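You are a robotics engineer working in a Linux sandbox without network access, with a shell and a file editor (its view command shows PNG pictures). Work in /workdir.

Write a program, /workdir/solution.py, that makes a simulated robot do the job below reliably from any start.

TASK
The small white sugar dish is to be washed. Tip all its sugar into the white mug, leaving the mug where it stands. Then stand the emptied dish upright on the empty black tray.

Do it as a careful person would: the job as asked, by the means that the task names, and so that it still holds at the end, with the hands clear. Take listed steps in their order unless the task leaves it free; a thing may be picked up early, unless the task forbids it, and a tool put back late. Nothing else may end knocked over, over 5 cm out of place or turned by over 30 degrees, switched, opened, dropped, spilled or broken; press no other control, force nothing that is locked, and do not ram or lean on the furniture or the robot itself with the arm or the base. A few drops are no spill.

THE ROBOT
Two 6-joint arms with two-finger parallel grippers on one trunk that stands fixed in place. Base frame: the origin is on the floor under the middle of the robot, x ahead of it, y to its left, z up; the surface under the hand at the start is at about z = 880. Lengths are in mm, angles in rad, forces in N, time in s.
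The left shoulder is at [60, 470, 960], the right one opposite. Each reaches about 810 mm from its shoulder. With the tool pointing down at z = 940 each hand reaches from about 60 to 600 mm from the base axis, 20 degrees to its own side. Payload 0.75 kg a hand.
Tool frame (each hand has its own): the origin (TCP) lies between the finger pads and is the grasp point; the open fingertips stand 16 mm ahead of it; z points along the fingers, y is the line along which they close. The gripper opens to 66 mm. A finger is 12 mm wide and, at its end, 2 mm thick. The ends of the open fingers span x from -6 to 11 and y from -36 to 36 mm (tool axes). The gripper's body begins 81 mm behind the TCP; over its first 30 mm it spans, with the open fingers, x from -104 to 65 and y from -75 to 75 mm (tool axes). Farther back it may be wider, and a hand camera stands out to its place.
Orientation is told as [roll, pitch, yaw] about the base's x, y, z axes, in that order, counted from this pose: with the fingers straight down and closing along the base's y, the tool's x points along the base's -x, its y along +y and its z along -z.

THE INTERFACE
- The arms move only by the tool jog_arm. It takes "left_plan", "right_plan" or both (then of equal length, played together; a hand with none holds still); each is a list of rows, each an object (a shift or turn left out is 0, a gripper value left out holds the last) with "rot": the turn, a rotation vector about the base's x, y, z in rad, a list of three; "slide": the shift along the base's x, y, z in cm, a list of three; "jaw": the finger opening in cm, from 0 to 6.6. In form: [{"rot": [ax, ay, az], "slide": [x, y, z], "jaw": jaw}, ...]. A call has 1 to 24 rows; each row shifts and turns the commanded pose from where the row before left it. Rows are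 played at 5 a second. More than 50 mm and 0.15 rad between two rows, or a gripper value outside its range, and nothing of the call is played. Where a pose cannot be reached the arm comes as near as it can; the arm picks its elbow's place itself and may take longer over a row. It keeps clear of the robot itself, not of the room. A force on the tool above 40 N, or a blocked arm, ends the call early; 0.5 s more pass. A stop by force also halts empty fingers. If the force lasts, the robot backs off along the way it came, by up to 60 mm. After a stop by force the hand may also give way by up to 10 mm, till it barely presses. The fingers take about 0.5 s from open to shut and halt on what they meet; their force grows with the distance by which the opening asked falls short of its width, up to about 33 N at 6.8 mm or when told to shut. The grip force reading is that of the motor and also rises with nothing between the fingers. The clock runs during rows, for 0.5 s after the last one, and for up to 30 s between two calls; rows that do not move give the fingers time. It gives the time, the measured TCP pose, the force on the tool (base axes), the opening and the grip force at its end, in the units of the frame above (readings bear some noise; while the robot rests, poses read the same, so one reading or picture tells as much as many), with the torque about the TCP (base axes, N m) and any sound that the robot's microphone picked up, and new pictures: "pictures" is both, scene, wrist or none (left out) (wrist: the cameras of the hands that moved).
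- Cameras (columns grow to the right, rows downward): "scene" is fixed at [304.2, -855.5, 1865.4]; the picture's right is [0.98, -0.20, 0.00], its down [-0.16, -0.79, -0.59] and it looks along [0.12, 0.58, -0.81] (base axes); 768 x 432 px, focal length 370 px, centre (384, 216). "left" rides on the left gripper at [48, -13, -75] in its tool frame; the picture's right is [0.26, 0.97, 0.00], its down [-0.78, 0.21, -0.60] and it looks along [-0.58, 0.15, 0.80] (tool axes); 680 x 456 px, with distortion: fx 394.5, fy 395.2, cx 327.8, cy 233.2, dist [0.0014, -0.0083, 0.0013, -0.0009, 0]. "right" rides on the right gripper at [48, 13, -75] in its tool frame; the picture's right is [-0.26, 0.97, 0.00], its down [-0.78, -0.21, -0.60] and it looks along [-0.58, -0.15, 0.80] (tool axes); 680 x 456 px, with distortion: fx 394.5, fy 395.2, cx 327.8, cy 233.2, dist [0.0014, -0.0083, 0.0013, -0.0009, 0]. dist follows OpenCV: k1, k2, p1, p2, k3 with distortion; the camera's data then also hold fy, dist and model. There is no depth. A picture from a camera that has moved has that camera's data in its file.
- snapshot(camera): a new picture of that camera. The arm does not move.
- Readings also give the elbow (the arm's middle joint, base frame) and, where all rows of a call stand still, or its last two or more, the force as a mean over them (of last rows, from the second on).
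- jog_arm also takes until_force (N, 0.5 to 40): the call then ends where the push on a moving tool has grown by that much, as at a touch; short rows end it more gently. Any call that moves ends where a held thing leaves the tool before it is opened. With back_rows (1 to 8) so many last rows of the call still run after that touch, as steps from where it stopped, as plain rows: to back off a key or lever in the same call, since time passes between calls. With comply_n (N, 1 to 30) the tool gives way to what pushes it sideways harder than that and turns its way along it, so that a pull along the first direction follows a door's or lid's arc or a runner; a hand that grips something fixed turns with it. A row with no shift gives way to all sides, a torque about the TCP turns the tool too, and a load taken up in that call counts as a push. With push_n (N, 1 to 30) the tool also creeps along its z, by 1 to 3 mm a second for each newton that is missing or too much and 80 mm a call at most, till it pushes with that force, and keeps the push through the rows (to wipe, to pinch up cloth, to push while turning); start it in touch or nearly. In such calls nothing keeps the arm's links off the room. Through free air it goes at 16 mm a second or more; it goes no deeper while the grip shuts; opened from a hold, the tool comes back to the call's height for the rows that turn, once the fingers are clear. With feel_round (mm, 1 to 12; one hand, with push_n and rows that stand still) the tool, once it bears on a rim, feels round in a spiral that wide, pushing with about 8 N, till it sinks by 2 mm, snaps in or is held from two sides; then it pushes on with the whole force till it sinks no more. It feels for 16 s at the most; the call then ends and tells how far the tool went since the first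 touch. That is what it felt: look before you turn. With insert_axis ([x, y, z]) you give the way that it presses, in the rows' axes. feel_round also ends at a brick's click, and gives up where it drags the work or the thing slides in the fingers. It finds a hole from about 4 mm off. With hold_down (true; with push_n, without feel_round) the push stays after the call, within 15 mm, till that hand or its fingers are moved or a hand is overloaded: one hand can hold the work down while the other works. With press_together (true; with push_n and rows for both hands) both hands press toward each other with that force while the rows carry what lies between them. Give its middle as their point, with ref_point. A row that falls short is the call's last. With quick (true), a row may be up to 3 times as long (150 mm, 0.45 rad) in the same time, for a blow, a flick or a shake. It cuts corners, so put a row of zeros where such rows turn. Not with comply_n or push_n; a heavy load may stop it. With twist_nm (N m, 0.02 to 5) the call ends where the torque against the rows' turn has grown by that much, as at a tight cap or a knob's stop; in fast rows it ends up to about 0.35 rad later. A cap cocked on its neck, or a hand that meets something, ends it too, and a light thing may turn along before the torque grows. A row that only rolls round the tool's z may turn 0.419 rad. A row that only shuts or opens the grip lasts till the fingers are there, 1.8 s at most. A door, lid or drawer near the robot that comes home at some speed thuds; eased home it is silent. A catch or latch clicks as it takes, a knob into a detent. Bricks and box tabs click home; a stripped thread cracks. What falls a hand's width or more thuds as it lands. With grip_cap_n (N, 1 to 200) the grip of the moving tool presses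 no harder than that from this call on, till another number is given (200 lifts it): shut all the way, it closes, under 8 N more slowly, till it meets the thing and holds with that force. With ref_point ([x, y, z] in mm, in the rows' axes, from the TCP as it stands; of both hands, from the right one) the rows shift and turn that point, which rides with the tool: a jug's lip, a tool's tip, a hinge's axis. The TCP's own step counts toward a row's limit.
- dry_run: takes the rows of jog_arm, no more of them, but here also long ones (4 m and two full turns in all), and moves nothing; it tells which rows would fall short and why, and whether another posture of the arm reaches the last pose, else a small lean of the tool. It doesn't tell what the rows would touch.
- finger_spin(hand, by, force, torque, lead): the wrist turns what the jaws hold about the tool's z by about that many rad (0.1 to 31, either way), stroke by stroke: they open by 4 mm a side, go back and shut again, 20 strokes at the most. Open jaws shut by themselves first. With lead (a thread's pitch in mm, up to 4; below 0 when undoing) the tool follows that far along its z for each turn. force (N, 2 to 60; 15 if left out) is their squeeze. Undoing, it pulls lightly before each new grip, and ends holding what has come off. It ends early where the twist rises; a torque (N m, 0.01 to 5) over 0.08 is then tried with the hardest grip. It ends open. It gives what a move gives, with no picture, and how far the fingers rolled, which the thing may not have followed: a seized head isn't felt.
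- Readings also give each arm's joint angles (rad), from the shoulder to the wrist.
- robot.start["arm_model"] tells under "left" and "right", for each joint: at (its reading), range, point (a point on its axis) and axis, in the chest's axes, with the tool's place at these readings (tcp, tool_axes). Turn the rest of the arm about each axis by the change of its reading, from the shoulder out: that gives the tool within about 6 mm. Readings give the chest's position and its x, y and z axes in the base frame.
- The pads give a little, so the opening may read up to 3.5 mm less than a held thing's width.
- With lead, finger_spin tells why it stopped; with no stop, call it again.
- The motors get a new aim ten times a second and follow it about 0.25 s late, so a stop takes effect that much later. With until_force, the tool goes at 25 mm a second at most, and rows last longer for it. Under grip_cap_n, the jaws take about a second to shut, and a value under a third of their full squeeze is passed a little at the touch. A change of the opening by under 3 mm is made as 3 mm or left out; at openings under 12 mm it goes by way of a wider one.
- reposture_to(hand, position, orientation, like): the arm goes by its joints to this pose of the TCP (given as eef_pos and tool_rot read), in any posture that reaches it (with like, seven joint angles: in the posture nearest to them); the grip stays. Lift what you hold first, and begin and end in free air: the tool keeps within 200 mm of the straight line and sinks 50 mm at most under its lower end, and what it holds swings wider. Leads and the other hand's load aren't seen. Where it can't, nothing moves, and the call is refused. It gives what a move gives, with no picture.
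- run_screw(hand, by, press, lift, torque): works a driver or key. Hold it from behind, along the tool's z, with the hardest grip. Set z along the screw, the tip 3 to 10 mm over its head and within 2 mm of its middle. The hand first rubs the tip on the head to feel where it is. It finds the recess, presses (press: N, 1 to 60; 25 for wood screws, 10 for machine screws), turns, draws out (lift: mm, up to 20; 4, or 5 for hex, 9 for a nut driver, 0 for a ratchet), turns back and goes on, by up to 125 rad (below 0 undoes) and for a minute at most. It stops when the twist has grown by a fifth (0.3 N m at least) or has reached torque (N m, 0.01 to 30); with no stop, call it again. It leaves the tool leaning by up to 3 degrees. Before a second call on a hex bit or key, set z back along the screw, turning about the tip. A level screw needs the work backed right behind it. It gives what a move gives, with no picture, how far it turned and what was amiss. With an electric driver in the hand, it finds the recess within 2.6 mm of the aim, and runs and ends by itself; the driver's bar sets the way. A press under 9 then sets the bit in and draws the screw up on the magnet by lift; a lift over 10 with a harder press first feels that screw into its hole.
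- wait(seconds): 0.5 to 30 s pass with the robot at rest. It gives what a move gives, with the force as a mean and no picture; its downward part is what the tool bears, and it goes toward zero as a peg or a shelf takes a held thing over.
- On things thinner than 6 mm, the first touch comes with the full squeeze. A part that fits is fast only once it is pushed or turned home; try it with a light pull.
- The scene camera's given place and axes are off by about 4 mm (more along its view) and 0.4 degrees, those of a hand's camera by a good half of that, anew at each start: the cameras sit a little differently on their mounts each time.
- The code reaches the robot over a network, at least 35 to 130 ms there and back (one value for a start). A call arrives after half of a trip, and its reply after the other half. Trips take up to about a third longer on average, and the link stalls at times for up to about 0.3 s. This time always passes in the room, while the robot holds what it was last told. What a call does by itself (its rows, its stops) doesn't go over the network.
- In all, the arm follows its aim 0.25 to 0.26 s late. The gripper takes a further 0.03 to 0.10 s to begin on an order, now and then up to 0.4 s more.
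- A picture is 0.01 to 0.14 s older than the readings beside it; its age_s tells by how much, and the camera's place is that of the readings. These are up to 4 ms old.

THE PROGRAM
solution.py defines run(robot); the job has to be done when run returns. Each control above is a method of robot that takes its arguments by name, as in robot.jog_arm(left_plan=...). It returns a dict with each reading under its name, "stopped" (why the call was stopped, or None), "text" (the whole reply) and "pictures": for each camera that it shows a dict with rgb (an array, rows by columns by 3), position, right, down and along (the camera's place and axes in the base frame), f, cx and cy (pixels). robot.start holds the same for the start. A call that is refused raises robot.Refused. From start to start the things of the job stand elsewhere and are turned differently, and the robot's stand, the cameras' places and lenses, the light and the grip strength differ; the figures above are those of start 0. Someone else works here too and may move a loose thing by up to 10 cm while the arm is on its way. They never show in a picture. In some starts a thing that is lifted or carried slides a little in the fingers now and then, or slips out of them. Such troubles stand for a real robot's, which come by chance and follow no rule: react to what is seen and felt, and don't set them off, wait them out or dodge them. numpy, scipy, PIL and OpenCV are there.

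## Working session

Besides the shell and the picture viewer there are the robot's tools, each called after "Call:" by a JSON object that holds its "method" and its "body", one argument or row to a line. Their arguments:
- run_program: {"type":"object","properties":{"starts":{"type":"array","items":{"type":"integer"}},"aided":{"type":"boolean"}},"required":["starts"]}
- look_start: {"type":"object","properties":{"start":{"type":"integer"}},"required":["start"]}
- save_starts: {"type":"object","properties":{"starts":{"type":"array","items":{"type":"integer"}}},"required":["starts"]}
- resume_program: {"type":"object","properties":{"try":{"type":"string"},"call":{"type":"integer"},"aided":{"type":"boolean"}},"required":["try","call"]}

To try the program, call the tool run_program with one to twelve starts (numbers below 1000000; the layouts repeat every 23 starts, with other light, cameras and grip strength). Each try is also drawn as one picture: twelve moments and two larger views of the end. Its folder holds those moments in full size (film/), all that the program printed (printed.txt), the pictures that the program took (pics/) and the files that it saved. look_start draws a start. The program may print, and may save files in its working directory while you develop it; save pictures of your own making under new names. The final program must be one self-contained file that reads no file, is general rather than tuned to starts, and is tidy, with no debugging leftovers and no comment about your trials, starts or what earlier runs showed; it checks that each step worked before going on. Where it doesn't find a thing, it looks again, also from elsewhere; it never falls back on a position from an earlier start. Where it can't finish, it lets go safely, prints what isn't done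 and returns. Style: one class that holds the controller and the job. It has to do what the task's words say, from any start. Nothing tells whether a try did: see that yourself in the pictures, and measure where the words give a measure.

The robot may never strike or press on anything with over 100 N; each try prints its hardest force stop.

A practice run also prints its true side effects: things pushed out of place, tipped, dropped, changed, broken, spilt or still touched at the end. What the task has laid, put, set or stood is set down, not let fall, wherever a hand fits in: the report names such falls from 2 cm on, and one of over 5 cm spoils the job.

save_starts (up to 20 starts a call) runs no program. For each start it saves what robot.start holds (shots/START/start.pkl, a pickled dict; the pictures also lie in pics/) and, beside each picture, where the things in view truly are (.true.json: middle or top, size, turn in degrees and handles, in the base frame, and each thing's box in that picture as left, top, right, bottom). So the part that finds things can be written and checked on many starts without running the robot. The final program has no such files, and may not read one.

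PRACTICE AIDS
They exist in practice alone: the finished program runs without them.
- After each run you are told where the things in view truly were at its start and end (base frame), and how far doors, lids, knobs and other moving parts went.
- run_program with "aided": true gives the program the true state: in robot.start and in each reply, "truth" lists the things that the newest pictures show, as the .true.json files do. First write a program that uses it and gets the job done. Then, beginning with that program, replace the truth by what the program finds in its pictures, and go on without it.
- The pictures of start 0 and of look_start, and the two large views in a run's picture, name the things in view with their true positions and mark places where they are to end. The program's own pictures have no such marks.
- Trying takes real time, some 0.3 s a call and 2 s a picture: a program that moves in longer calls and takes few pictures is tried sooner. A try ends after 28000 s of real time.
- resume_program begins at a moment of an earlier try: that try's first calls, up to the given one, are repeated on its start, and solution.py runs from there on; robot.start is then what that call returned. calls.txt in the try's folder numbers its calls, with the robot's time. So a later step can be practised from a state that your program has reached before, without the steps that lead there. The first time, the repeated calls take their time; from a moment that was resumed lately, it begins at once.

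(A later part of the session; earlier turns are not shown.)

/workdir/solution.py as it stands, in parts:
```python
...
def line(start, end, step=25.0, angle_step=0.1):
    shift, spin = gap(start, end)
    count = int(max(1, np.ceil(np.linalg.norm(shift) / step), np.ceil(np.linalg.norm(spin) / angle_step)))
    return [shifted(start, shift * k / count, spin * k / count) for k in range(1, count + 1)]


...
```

View /tmp/ends028.png

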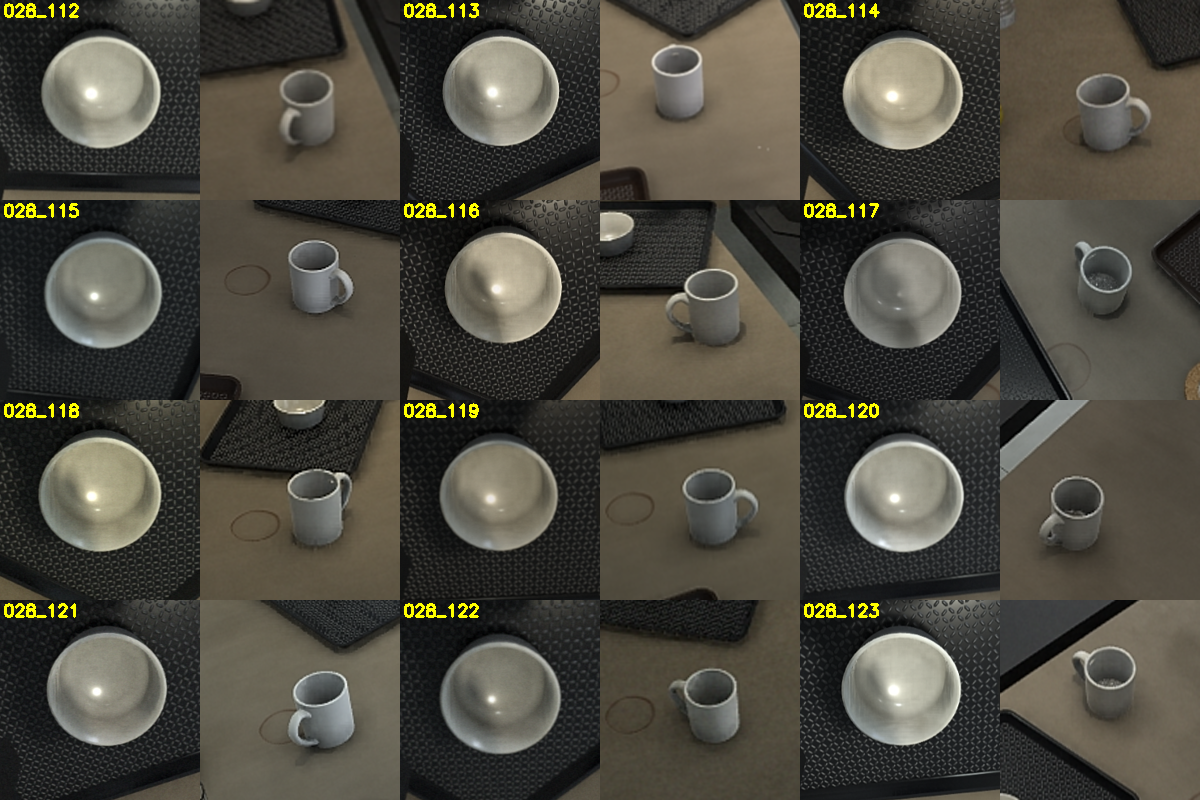

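```bash
cd /workdir && cat > /tmp/z.py <<'EOF'
import glob,cv2,json,numpy as np
P=sorted(glob.glob('runs/028_start113/pics/*scene.png'))
j=json.load(open(P[0][:-4]+'.json'))
def proj(Q):
    d=np.asarray(Q,float)-j['position']; z=d@np.array(j['along']); return j['cx']+j['f']*(d@np.array(j['right']))/z, j['cy']+j['f']*(d@np.array(j['down']))/z, z
u,v,z=proj([430,50,890]); w=int(j['f']*380/z)
T=[]
for p in P:
    im=cv2.resize(cv2.getRectSubPix(cv2.imread(p),(w,w),(u,v)),(250,250),interpolation=cv2.INTER_CUBIC); cv2.putText(im,p.split('/')[-1][:3],(3,16),0,0.55,(0,255,255),2); T.append(im)
T+=[T[0]*0]*(-len(T)%7)
cv2.imwrite('/tmp/z.png',np.vstack([np.hstack(T[i:i+7]) for i in range(0,len(T),7)]))
EOF
python /tmp/z.py
```

```text
(no output)
```

View /tmp/z.png

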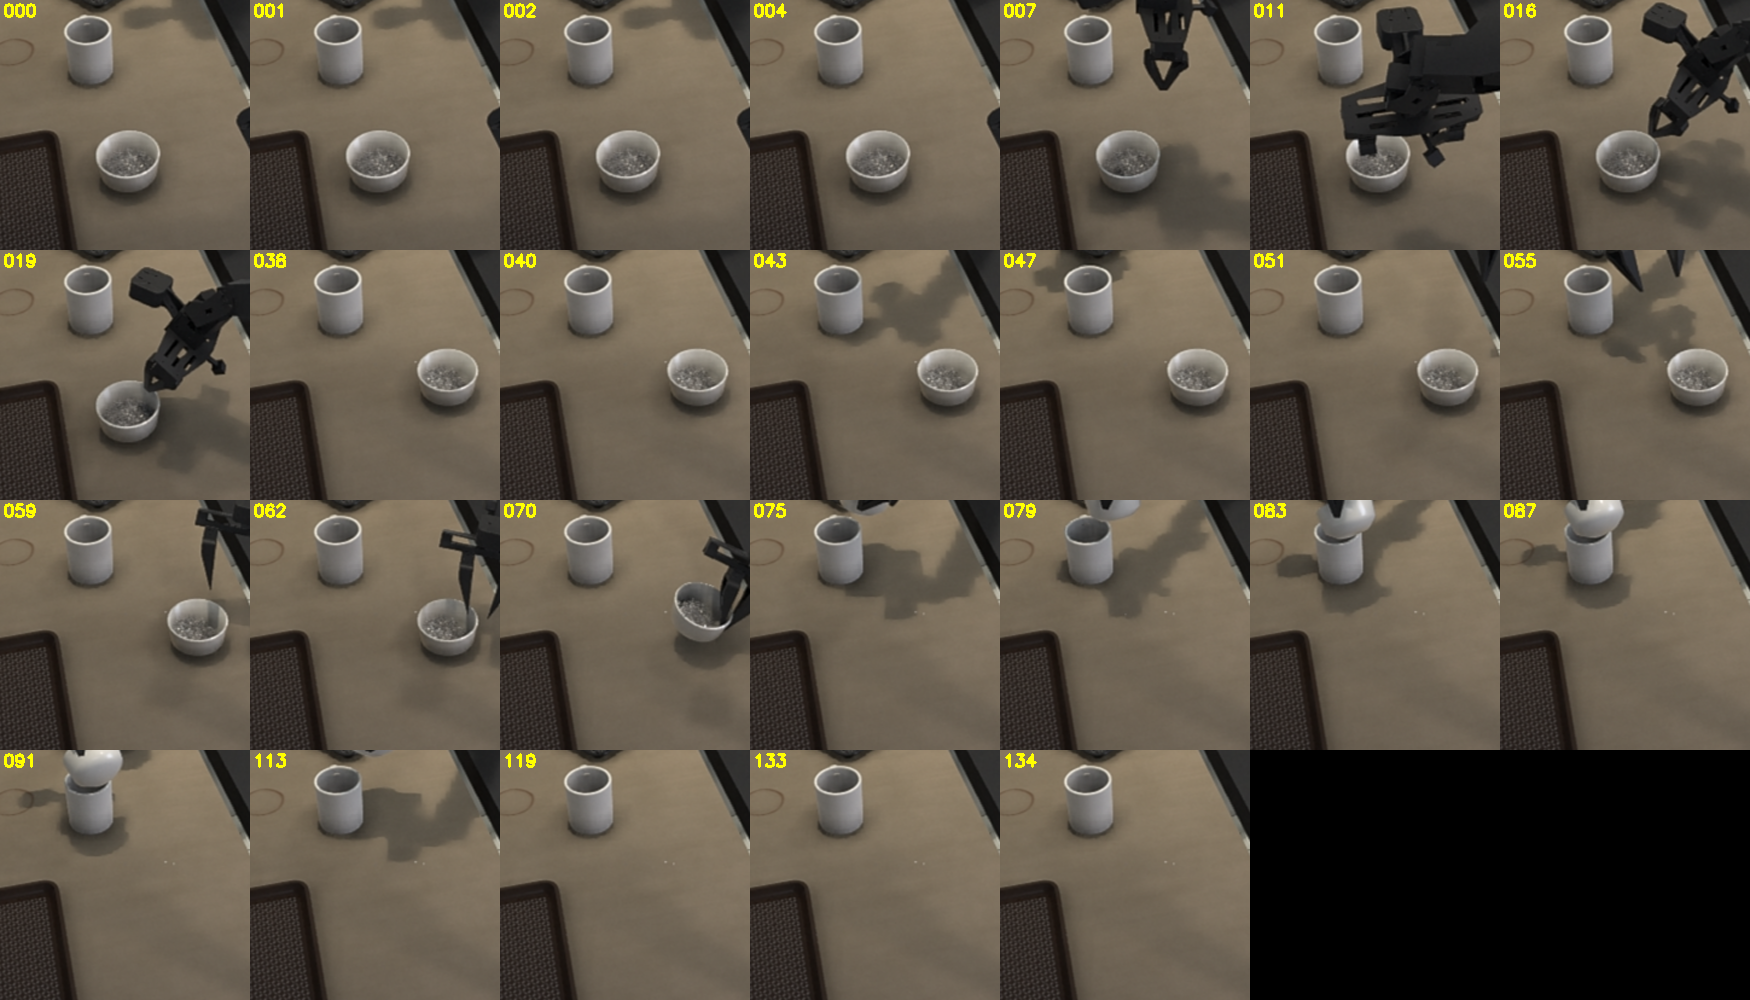

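Call:
{"method": "run_program", "body": {
  "starts": [124,125,126,127,128,129,130,131,132,133,134,135]
}}

```text
start 124: the program ran to its end; ended at 152 s after 119 calls; force stops 0; side effects: none; picture: runs/029_start124/film.png
truly, at the start (base frame, mm): sugar dish middle [385.0, 175.0, 903.0], turned -140.0 degrees; mug middle [440.0, -172.0, 924.0], turned -166.0 degrees; black tray top [490.0, -496.0, 884.0], turned 26.0 degrees; kettle switch middle [634.0, 462.0, 918.0], turned to 0.0 degrees (shut 0.0, open 14.0)
truly, at the end (base frame, mm): sugar dish middle [497.0, -484.0, 906.0], turned 158.0 degrees; mug middle [440.0, -172.0, 924.0], turned -166.0 degrees; black tray top [490.0, -496.0, 884.0], turned 26.0 degrees; serving tray middle [490.0, -496.0, 889.0], turned 26.0 degrees
truly, parts that move: kettle switch turns from 0 (shut) to 14 (open) degrees: 0 at the start, 0 to 0 on the way, 0 at the end; kettle lid turns from 0 (shut) to 82 (open) degrees: -0 at the start, -0 to -0 on the way, -0 at the end; top drawer slides from 0 (shut) to 370 (open) mm: 0 at the start, 0 to 0 on the way, 0 at the end
Done: the sugar is in the mug and the dish stands on the black tray.

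start 125: the program ran to its end; ended at 112 s after 83 calls; force stops 0; side effects: none; picture: runs/029_start125/film.png
truly, at the start (base frame, mm): sugar dish middle [381.0, 12.0, 903.0], turned 67.0 degrees; mug middle [393.0, -130.0, 924.0], turned -98.0 degrees; black tray top [506.0, -466.0, 884.0], turned 101.0 degrees; kettle switch middle [634.0, 412.0, 918.0], turned to 0.0 degrees (shut 0.0, open 14.0)
truly, at the end (base frame, mm): sugar dish middle [516.0, -458.0, 906.0], turned 32.0 degrees; mug middle [393.0, -130.0, 924.0], turned -98.0 degrees; serving tray middle [506.0, -466.0, 889.0], turned 101.0 degrees
truly, parts that move: kettle switch turns from 0 (shut) to 14 (open) degrees: 0 at the start, 0 to 0 on the way, 0 at the end; top drawer slides from 0 (shut) to 370 (open) mm: 0 at the start, 0 to 0 on the way, 0 at the end
Done: the sugar is in the mug and the dish stands on the black tray.

start 126: the program ran to its end; ended at 155 s after 119 calls; force stops 0; side effects: none; picture: runs/029_start126/film.png
truly, at the start (base frame, mm): sugar dish middle [516.0, 100.0, 903.0], turned 68.0 degrees; mug middle [516.0, -105.0, 924.0], turned 139.0 degrees; black tray top [472.0, -385.0, 884.0], turned 178.0 degrees; kettle switch middle [634.0, 412.0, 918.0], turned to 0.0 degrees (shut 0.0, open 14.0); serving tray middle [472.0, -385.0, 889.0], turned 178.0 degrees
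truly, at the end (base frame, mm): sugar dish middle [482.0, -379.0, 906.0], turned 10.0 degrees; mug middle [516.0, -105.0, 924.0], turned 139.0 degrees; black tray top [472.0, -385.0, 884.0], turned 178.0 degrees; serving tray middle [472.0, -385.0, 889.0], turned 178.0 degrees
truly, parts that move: kettle switch turns from 0 (shut) to 14 (open) degrees: 0 at the start, 0 to 0 on the way, 0 at the end; kettle lid turns from 0 (shut) to 82 (open) degrees: -0 at the start, -0 to -0 on the way, -0 at the end; top drawer slides from 0 (shut) to 370 (open) mm: 0 at the start, 0 to 0 on the way, 0 at the end; spray bottle trigger turns from 0 (shut) to 20 (open) degrees: -0 at the start, -0 to -0 on the way, -0 at the end
Done: the sugar is in the mug and the dish stands on the black tray.

start 127: the program ran to its end; ended at 149 s after 119 calls; force stops 0; side effects: none; picture: runs/029_start127/film.png
truly, at the start (base frame, mm): sugar dish middle [506.0, 125.0, 903.0], turned 84.0 degrees; mug middle [409.0, -228.0, 924.0], turned 175.0 degrees; black tray top [501.0, -473.0, 884.0], turned -24.0 degrees; kettle switch middle [634.0, 412.0, 918.0], turned to 0.0 degrees (shut 0.0, open 14.0)
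truly, at the end (base frame, mm): sugar dish middle [507.0, -466.0, 906.0], turned 34.0 degrees; mug middle [409.0, -228.0, 924.0], turned 175.0 degrees; black tray top [501.0, -473.0, 884.0], turned -24.0 degrees; serving tray middle [501.0, -473.0, 889.0], turned -24.0 degrees
truly, parts that move: kettle switch turns from 0 (shut) to 14 (open) degrees: 0 at the start, 0 to 0 on the way, 0 at the end; kettle lid turns from 0 (shut) to 82 (open) degrees: -0 at the start, -0 to -0 on the way, -0 at the end; top drawer slides from 0 (shut) to 370 (open) mm: 0 at the start, 0 to 0 on the way, 0 at the end
Done: the sugar is in the mug and the dish stands on the black tray.

start 128: the program ran to its end; ended at 109 s after 87 calls; force stops 0; side effects: none; picture: runs/029_start128/film.png
truly, at the start (base frame, mm): sugar dish middle [348.0, 131.0, 903.0], turned -82.0 degrees; mug middle [467.0, -135.0, 924.0], turned -171.0 degrees; black tray top [491.0, -391.0, 884.0], turned 72.0 degrees; kettle switch middle [634.0, 462.0, 918.0], turned to 0.0 degrees (shut 0.0, open 14.0); serving tray middle [491.0, -391.0, 889.0], turned 72.0 degrees
truly, at the end (base frame, mm): sugar dish middle [505.0, -394.0, 906.0], turned -135.0 degrees; mug middle [467.0, -135.0, 924.0], turned -171.0 degrees; black tray top [491.0, -391.0, 884.0], turned 72.0 degrees; serving tray middle [491.0, -391.0, 889.0], turned 72.0 degrees
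truly, parts that move: kettle switch turns from 0 (shut) to 14 (open) degrees: 0 at the start, 0 to 0 on the way, 0 at the end; top drawer slides from 0 (shut) to 370 (open) mm: 0 at the start, 0 to 0 on the way, 0 at the end; spray bottle trigger turns from 0 (shut) to 20 (open) degrees: -0 at the start, -0 to -0 on the way, -0 at the end
Done: the sugar is in the mug and the dish stands on the black tray.

start 129: the program ran to its end; ended at 107 s after 85 calls; force stops 0; side effects: none; picture: runs/029_start129/film.png
truly, at the start (base frame, mm): sugar dish middle [389.0, 124.0, 903.0], turned 168.0 degrees; mug middle [574.0, -202.0, 924.0], turned 34.0 degrees; black tray top [440.0, -548.0, 884.0], turned -21.0 degrees; kettle switch middle [633.0, 413.0, 918.0], turned to 0.0 degrees (shut 0.0, open 14.0); serving tray middle [440.0, -548.0, 889.0], turned -21.0 degrees
truly, at the end (base frame, mm): sugar dish middle [441.0, -542.0, 906.0], turned 80.0 degrees; mug middle [574.0, -202.0, 924.0], turned 34.0 degrees; black tray top [440.0, -548.0, 884.0], turned -21.0 degrees; serving tray middle [440.0, -548.0, 889.0], turned -21.0 degrees
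truly, parts that move: kettle switch turns from 0 (shut) to 14 (open) degrees: 0 at the start, 0 to 0 on the way, 0 at the end; spray bottle trigger turns from 0 (shut) to 20 (open) degrees: -0 at the start, -0 to -0 on the way, -0 at the end
Done: the sugar is in the mug and the dish stands on the black tray.

start 130: the program ran to its end; ended at 149 s after 115 calls; force stops 0; side effects: none; picture: runs/029_start130/film.png
truly, at the start (base frame, mm): sugar dish middle [359.0, 159.0, 903.0], turned -70.0 degrees; mug middle [353.0, -134.0, 924.0], turned -30.0 degrees; black tray top [432.0, -440.0, 884.0], turned -100.0 degrees; kettle switch middle [584.0, 462.0, 918.0], turned to 0.0 degrees (shut 0.0, open 14.0); kettle middle [680.0, 486.0, 994.0], turned -90.0 degrees; serving tray middle [432.0, -440.0, 889.0], turned -100.0 degrees
truly, at the end (base frame, mm): sugar dish middle [432.0, -435.0, 906.0], turned -106.0 degrees; mug middle [353.0, -134.0, 924.0], turned -30.0 degrees; black tray top [432.0, -440.0, 884.0], turned -100.0 degrees; serving tray middle [432.0, -440.0, 889.0], turned -100.0 degrees
truly, parts that move: kettle switch turns from 0 (shut) to 14 (open) degrees: 0 at the start, 0 to 0 on the way, 0 at the end; kettle lid turns from 0 (shut) to 82 (open) degrees: -0 at the start, -0 to -0 on the way, -0 at the end; top drawer slides from 0 (shut) to 370 (open) mm: 0 at the start, 0 to 0 on the way, 0 at the end
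Done: the sugar is in the mug and the dish stands on the black tray.

start 131: the program ran to its end; ended at 105 s after 83 calls; force stops 0; side effects: none; picture: runs/029_start131/film.png
truly, at the start (base frame, mm): sugar dish middle [402.0, 22.0, 903.0], turned 54.0 degrees; mug middle [458.0, -131.0, 924.0], turned -95.0 degrees; black tray top [496.0, -461.0, 884.0], turned 58.0 degrees; kettle switch middle [634.0, 462.0, 918.0], turned to 0.0 degrees (shut 0.0, open 14.0); serving tray middle [496.0, -461.0, 889.0], turned 58.0 degrees; kettle lid middle [731.0, 514.0, 1095.0], turned to -0.0 degrees (shut 0.0, open 82.0)
truly, at the end (base frame, mm): sugar dish middle [504.0, -458.0, 906.0], turned 2.0 degrees; mug middle [458.0, -131.0, 924.0], turned -95.0 degrees; black tray top [496.0, -461.0, 884.0], turned 58.0 degrees; serving tray middle [496.0, -461.0, 889.0], turned 58.0 degrees
truly, parts that move: kettle switch turns from 0 (shut) to 14 (open) degrees: 0 at the start, 0 to 0 on the way, 0 at the end; kettle lid turns from 0 (shut) to 82 (open) degrees: -0 at the start, -0 to -0 on the way, -0 at the end; top drawer slides from 0 (shut) to 370 (open) mm: 0 at the start, 0 to 0 on the way, 0 at the end; spray bottle trigger turns from 0 (shut) to 20 (open) degrees: -0 at the start, -0 to -0 on the way, -0 at the end
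Done: the sugar is in the mug and the dish stands on the black tray.

start 132: the program ran to its end; ended at 164 s after 131 calls; force stops 0; side effects: none; picture: runs/029_start132/film.png
truly, at the start (base frame, mm): sugar dish middle [493.0, 144.0, 903.0], turned 169.0 degrees; mug middle [542.0, -132.0, 924.0], turned 113.0 degrees; black tray top [505.0, -511.0, 884.0], turned -129.0 degrees; kettle switch middle [633.0, 463.0, 918.0], turned to 0.0 degrees (shut 0.0, open 14.0)
truly, at the end (base frame, mm): sugar dish middle [501.0, -502.0, 906.0], turned 95.0 degrees; mug middle [542.0, -132.0, 924.0], turned 113.0 degrees; black tray top [505.0, -511.0, 884.0], turned -129.0 degrees; serving tray middle [505.0, -511.0, 889.0], turned -129.0 degrees
truly, parts that move: kettle switch turns from 0 (shut) to 14 (open) degrees: 0 at the start, 0 to 0 on the way, 0 at the end; kettle lid turns from 0 (shut) to 82 (open) degrees: -0 at the start, -0 to -0 on the way, -0 at the end; top drawer slides from 0 (shut) to 370 (open) mm: 0 at the start, 0 to 0 on the way, 0 at the end; spray bottle trigger turns from 0 (shut) to 20 (open) degrees: -0 at the start, -0 to -0 on the way, -0 at the end
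Done: the sugar is in the mug and the dish stands on the black tray.

start 133: the program ran to its end; ended at 107 s after 85 calls; force stops 0; side effects: none; picture: runs/029_start133/film.png
truly, at the start (base frame, mm): sugar dish middle [459.0, 5.0, 903.0], turned 139.0 degrees; mug middle [427.0, -133.0, 924.0], turned 91.0 degrees; black tray top [399.0, -438.0, 884.0], turned 1.0 degrees; kettle switch middle [584.0, 462.0, 918.0], turned to 0.0 degrees (shut 0.0, open 14.0); serving tray middle [399.0, -438.0, 889.0], turned 1.0 degrees; kettle middle [680.0, 486.0, 994.0], turned -90.0 degrees
truly, at the end (base frame, mm): sugar dish middle [414.0, -435.0, 906.0], turned 99.0 degrees; mug middle [427.0, -133.0, 924.0], turned 91.0 degrees; black tray top [399.0, -438.0, 884.0], turned 1.0 degrees; serving tray middle [399.0, -438.0, 889.0], turned 1.0 degrees
truly, parts that move: kettle switch turns from 0 (shut) to 14 (open) degrees: 0 at the start, 0 to 0 on the way, 0 at the end; spray bottle trigger turns from 0 (shut) to 20 (open) degrees: -0 at the start, -0 to -0 on the way, -0 at the end
Done: the sugar is in the mug and the dish stands on the black tray.

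start 134: the program ran to its end; ended at 159 s after 122 calls; force stops 0; side effects: none; picture: runs/029_start134/film.png
truly, at the start (base frame, mm): sugar dish middle [495.0, 118.0, 903.0], turned -87.0 degrees; mug middle [414.0, -136.0, 924.0], turned 54.0 degrees; black tray top [443.0, -449.0, 884.0], turned -112.0 degrees; kettle switch middle [633.0, 413.0, 918.0], turned to 0.0 degrees (shut 0.0, open 14.0); kettle lid middle [731.0, 465.0, 1095.0], turned to -0.0 degrees (shut 0.0, open 82.0); serving tray middle [443.0, -449.0, 889.0], turned -112.0 degrees
truly, at the end (base frame, mm): sugar dish middle [459.0, -455.0, 906.0], turned -166.0 degrees; mug middle [414.0, -136.0, 924.0], turned 54.0 degrees; black tray top [443.0, -449.0, 884.0], turned -113.0 degrees; serving tray middle [443.0, -449.0, 889.0], turned -113.0 degrees
truly, parts that move: kettle switch turns from 0 (shut) to 14 (open) degrees: 0 at the start, 0 to 0 on the way, 0 at the end; kettle lid turns from 0 (shut) to 82 (open) degrees: -0 at the start, -0 to -0 on the way, -0 at the end; top drawer slides from 0 (shut) to 370 (open) mm: 0 at the start, 0 to 0 on the way, 0 at the end
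Done: the sugar is in the mug and the dish stands on the black tray.

start 135: the program ran to its end; ended at 117 s after 91 calls; force stops 0; side effects: none; picture: runs/029_start135/film.png
truly, at the start (base frame, mm): sugar dish middle [306.0, 108.0, 903.0], turned 10.0 degrees; mug middle [369.0, -158.0, 924.0], turned 45.0 degrees; black tray top [378.0, -479.0, 884.0], turned 85.0 degrees; kettle switch middle [584.0, 462.0, 918.0], turned to 0.0 degrees (shut 0.0, open 14.0); serving tray middle [378.0, -479.0, 889.0], turned 85.0 degrees; kettle lid middle [681.0, 514.0, 1095.0], turned to -0.0 degrees (shut 0.0, open 82.0); kettle middle [680.0, 486.0, 994.0], turned -90.0 degrees
truly, at the end (base frame, mm): sugar dish middle [368.0, -472.0, 906.0], turned -53.0 degrees; mug middle [369.0, -158.0, 924.0], turned 45.0 degrees; black tray top [378.0, -479.0, 884.0], turned 85.0 degrees; serving tray middle [378.0, -479.0, 889.0], turned 85.0 degrees
truly, parts that move: kettle switch turns from 0 (shut) to 14 (open) degrees: 0 at the start, 0 to 0 on the way, 0 at the end; kettle lid turns from 0 (shut) to 82 (open) degrees: -0 at the start, -0 to -0 on the way, -0 at the end; top drawer slides from 0 (shut) to 370 (open) mm: 0 at the start, 0 to 0 on the way, 0 at the end
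Done: the sugar is in the mug and the dish stands on the black tray.
```

```bash
cd /workdir && python dev/ends2.py /tmp/ends029.png 029_ && rm -rf __pycache__
```

```text
(no output)
```

View /tmp/ends029.png

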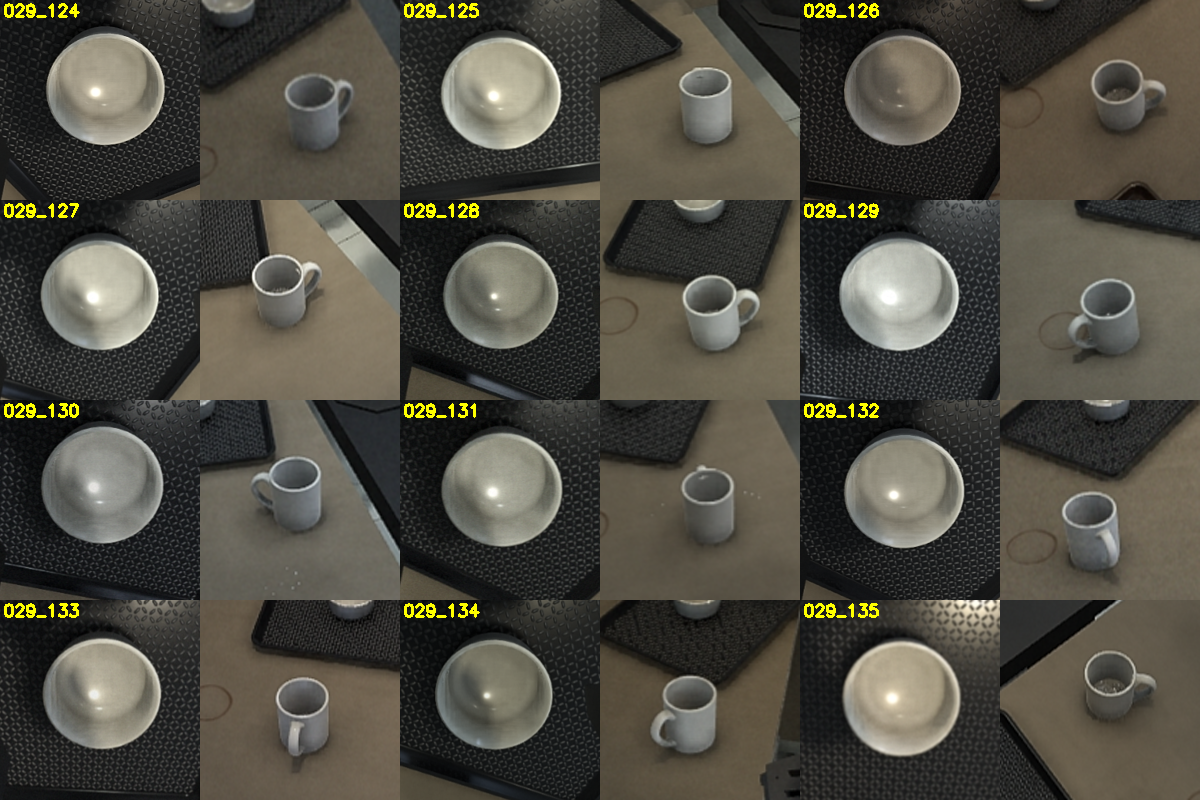

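```bash
cd /workdir && cat > /tmp/z.py <<'EOF'
import glob,cv2,json,numpy as np
T=[]
for s,Q,mm in ((130,[350,30,890],330),(131,[450,-110,930],330)):
    P=sorted(glob.glob(f'runs/029_start{s}/pics/*scene.png'))
    j=json.load(open(P[0][:-4]+'.json'))
    d=np.asarray(Q,float)-j['position']; z=d@np.array(j['along']); u,v=j['cx']+j['f']*(d@np.array(j['right']))/z, j['cy']+j['f']*(d@np.array(j['down']))/z
    w=int(j['f']*mm/z)
    P=[P[0],P[6],P[7],P[8],P[-8],P[-4],P[-1]] if s==130 else P[-10:-3]
    for p in P:
        im=cv2.resize(cv2.getRectSubPix(cv2.imread(p),(w,w),(u,v)),(250,250),interpolation=cv2.INTER_CUBIC); cv2.putText(im,f'{s} '+p.split('/')[-1][:3],(3,16),0,0.55,(0,255,255),2); T.append(im)
A=np.vstack([np.hstack(T[i:i+7]) for i in range(0,len(T),7)])
R=[]
for p in sorted(glob.glob('runs/029_start130/pics/*left.png'))[4:11]+sorted(glob.glob('runs/029_start131/pics/*right.png'))[-14:-7]+sorted(glob.glob('runs/029_start131/pics/*right.png'))[-7:]:
    im=cv2.resize(cv2.imread(p),(250,168),interpolation=cv2.INTER_AREA); cv2.putText(im,p.split('start')[1][:3]+' '+p.split('/')[-1][:5],(3,16),0,0.5,(0,255,255),2); R.append(im)
cv2.imwrite('/tmp/z.png',np.vstack([A]+[np.hstack(R[i:i+7]) for i in range(0,21,7)]))
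EOF
python /tmp/z.py
```

```text
(no output)
```

View /tmp/z.png

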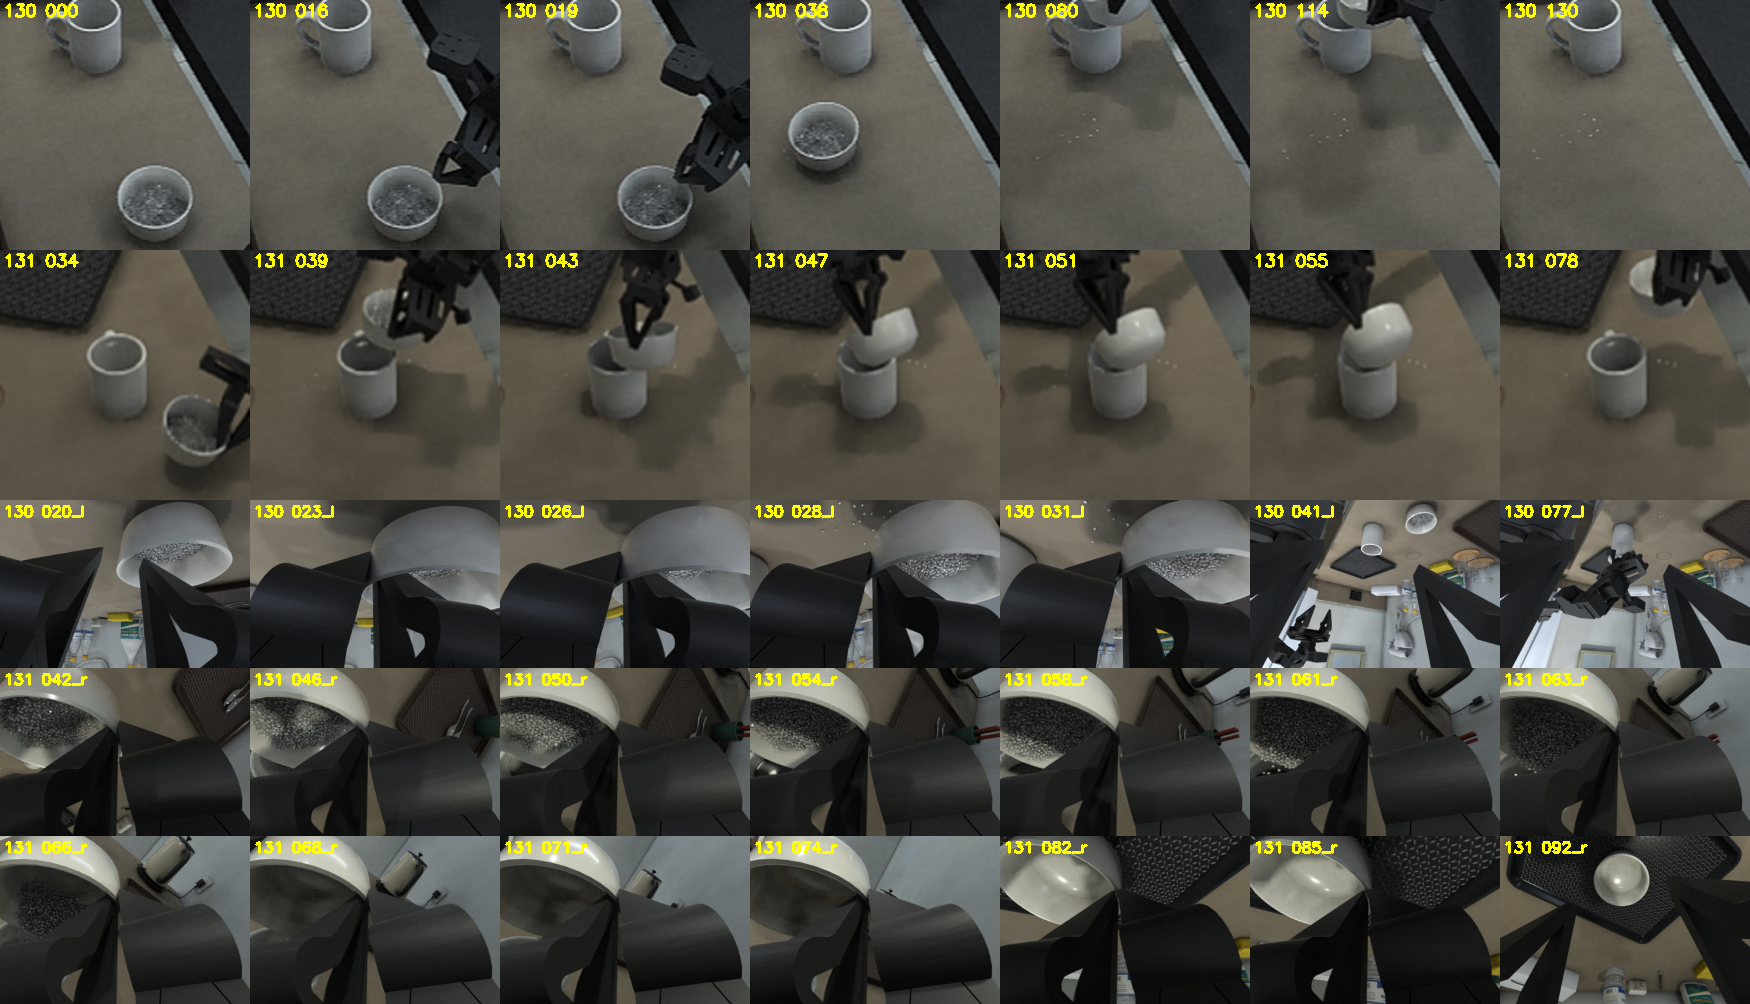

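```bash
cd /workdir && cat > /tmp/z.py <<'EOF'
import glob,cv2,numpy as np
R=[]
for d,cam,lo,hi in (('028_start113','left',22,33),('029_start130','left',22,33),('029_start131','right',29,43)):
    P=[p for p in sorted(glob.glob(f'runs/{d}/pics/*{cam}.png')) if lo<=int(p.split('/')[-1][:3])<=hi][:4]
    row=[]
    for p in P:
        im=cv2.resize(cv2.imread(p),(400,268),interpolation=cv2.INTER_AREA); cv2.putText(im,d[-3:]+' '+p.split('/')[-1][:5],(3,260),0,0.6,(0,255,255),2)
        for y in (60,100,140): cv2.line(im,(0,y),(400,y),(0,0,255),1)
        row.append(im)
    R.append(np.hstack(row+[row[0]*0]*(4-len(row))))
cv2.imwrite('/tmp/z.png',np.vstack(R))
EOF
python /tmp/z.py; cmp solution.py runs/029_start135/solution.py && cmp solution.py runs/028_start112/solution.py && echo "same as tried"; grep -n "open(\|pickle\|truth\|import \|print(" solution.py; grep -c "^class " solution.py; python - <<'EOF'
import ast,re
s=open('/workdir/solution.py').read(); t=ast.parse(s)
names=[n.id for n in ast.walk(t) if isinstance(n,ast.Name)]; attrs=[n.attr for n in ast.walk(t) if isinstance(n,ast.Attribute)]
print('unused consts',[n for n in set(names) if n.isupper() and names.count(n)==1])
print('unused funcs',[f.name for f in ast.walk(t) if isinstance(f,ast.FunctionDef) and f.name not in names+attrs])
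EOF
grep -n "#" solution.py | grep -v "# ----"
```

```text
same as tried
8:from itertools import product
9:from types import SimpleNamespace
11:import cv2
12:import numpy as np
13:from scipy.ndimage import gaussian_filter1d, map_coordinates, uniform_filter1d
14:from scipy.spatial.transform import Rotation
1076:            print(f"Could not draw back: {setback}.")
1078:        print(f"Not done: {' and '.join(left)}.")
1086:                    print(f"Done: the sugar is in the mug{but} and the dish stands on the black tray.")
1089:                print(f"Setback: {setback}.")
1
unused consts []
unused funcs ['__init__']
22:# How far the joints trail their command: a fixed part, and a part for each metre that the tool is out.
25:POSTURE_ERROR = 0.005  # how much the joints' zero errors may change between distant postures
27:# Near a straight elbow the joints' friction reads as a large force, so the wrist is kept within an easy reach.
31:# The hand as boxes (x, y and z ranges in the tool frame), and a finger as two convex pieces.
43:# Outer radius and width of the rim, height, and the outline as (radius, depth under the rim).
46:DISH_DEPTH, DISH_FLOOR = 41, 23  # inside: the depth, and the radius of the flat floor
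47:MUG_ENVELOPE = [(37, 0), (58, 7), (72, 20)]  # with its handle on any side
51:CRADLE = np.radians(18)  # lean of the full dish while it is carried
52:# How far the dish's shift and turn along the tool's axes may be off when it is taken, and change between two looks.
59:# Tilt in degrees against the height of the pouring lip over the mug's rim.
63:TILT_BRISK, TILT_DRY = 52, 73  # up to the second, no sugar runs yet
470:                # Blur widens or narrows a rim as a whole, so its size is trusted less than its place.
476:        # In flat light only one of a rim's two edges shows at each place.
502:        least = 0.45 if thing == "dish" and self.origin is not None else 0.62  # once handled, it may be empty or lean
548:        tone = np.log(view.grey + 40)  # the offset keeps the camera's noise in dark shade from passing for grains
```

View /tmp/z.png

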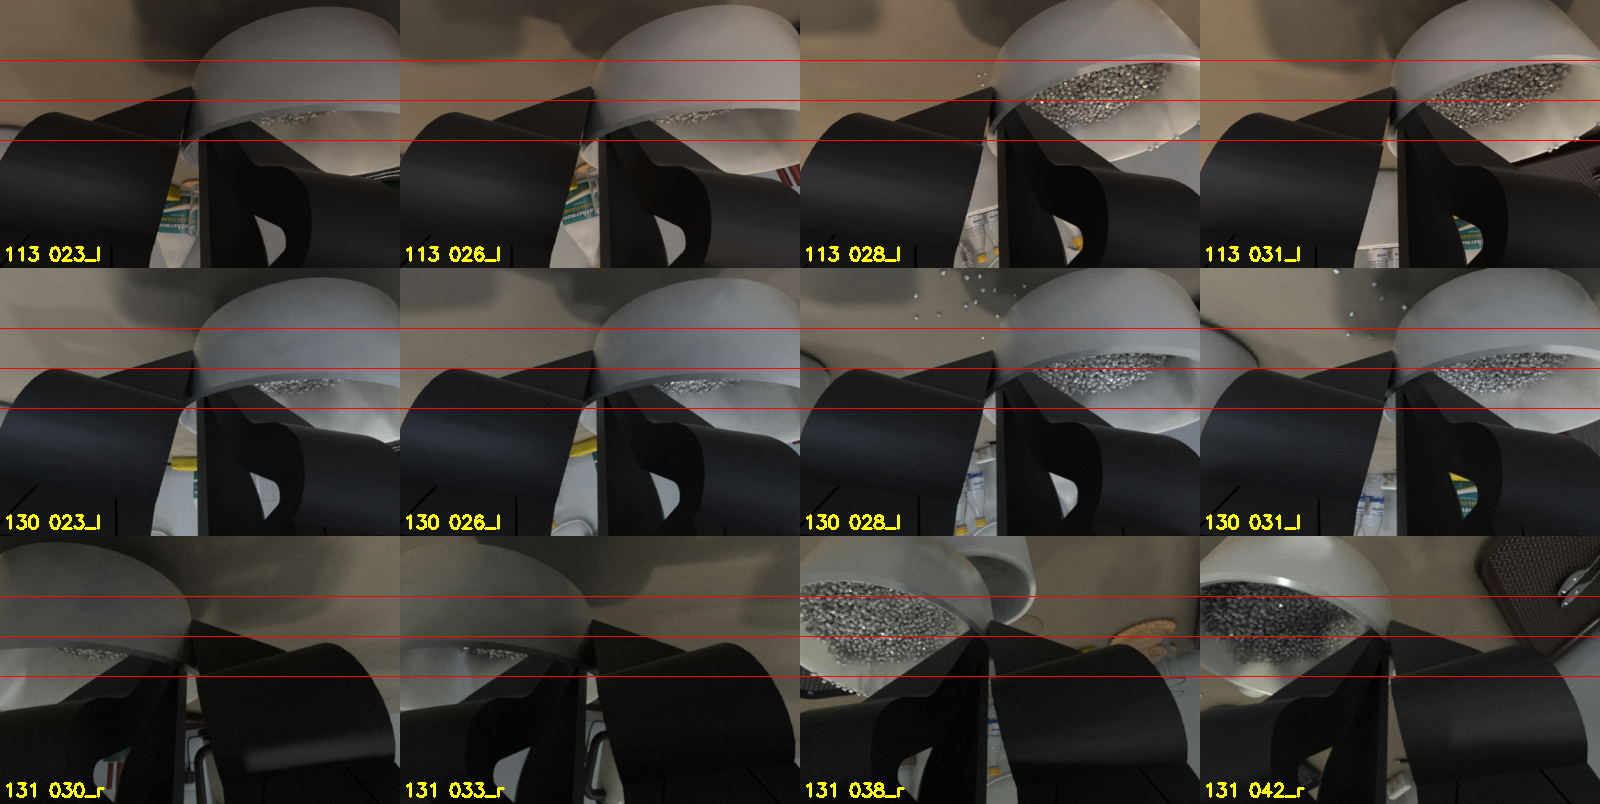

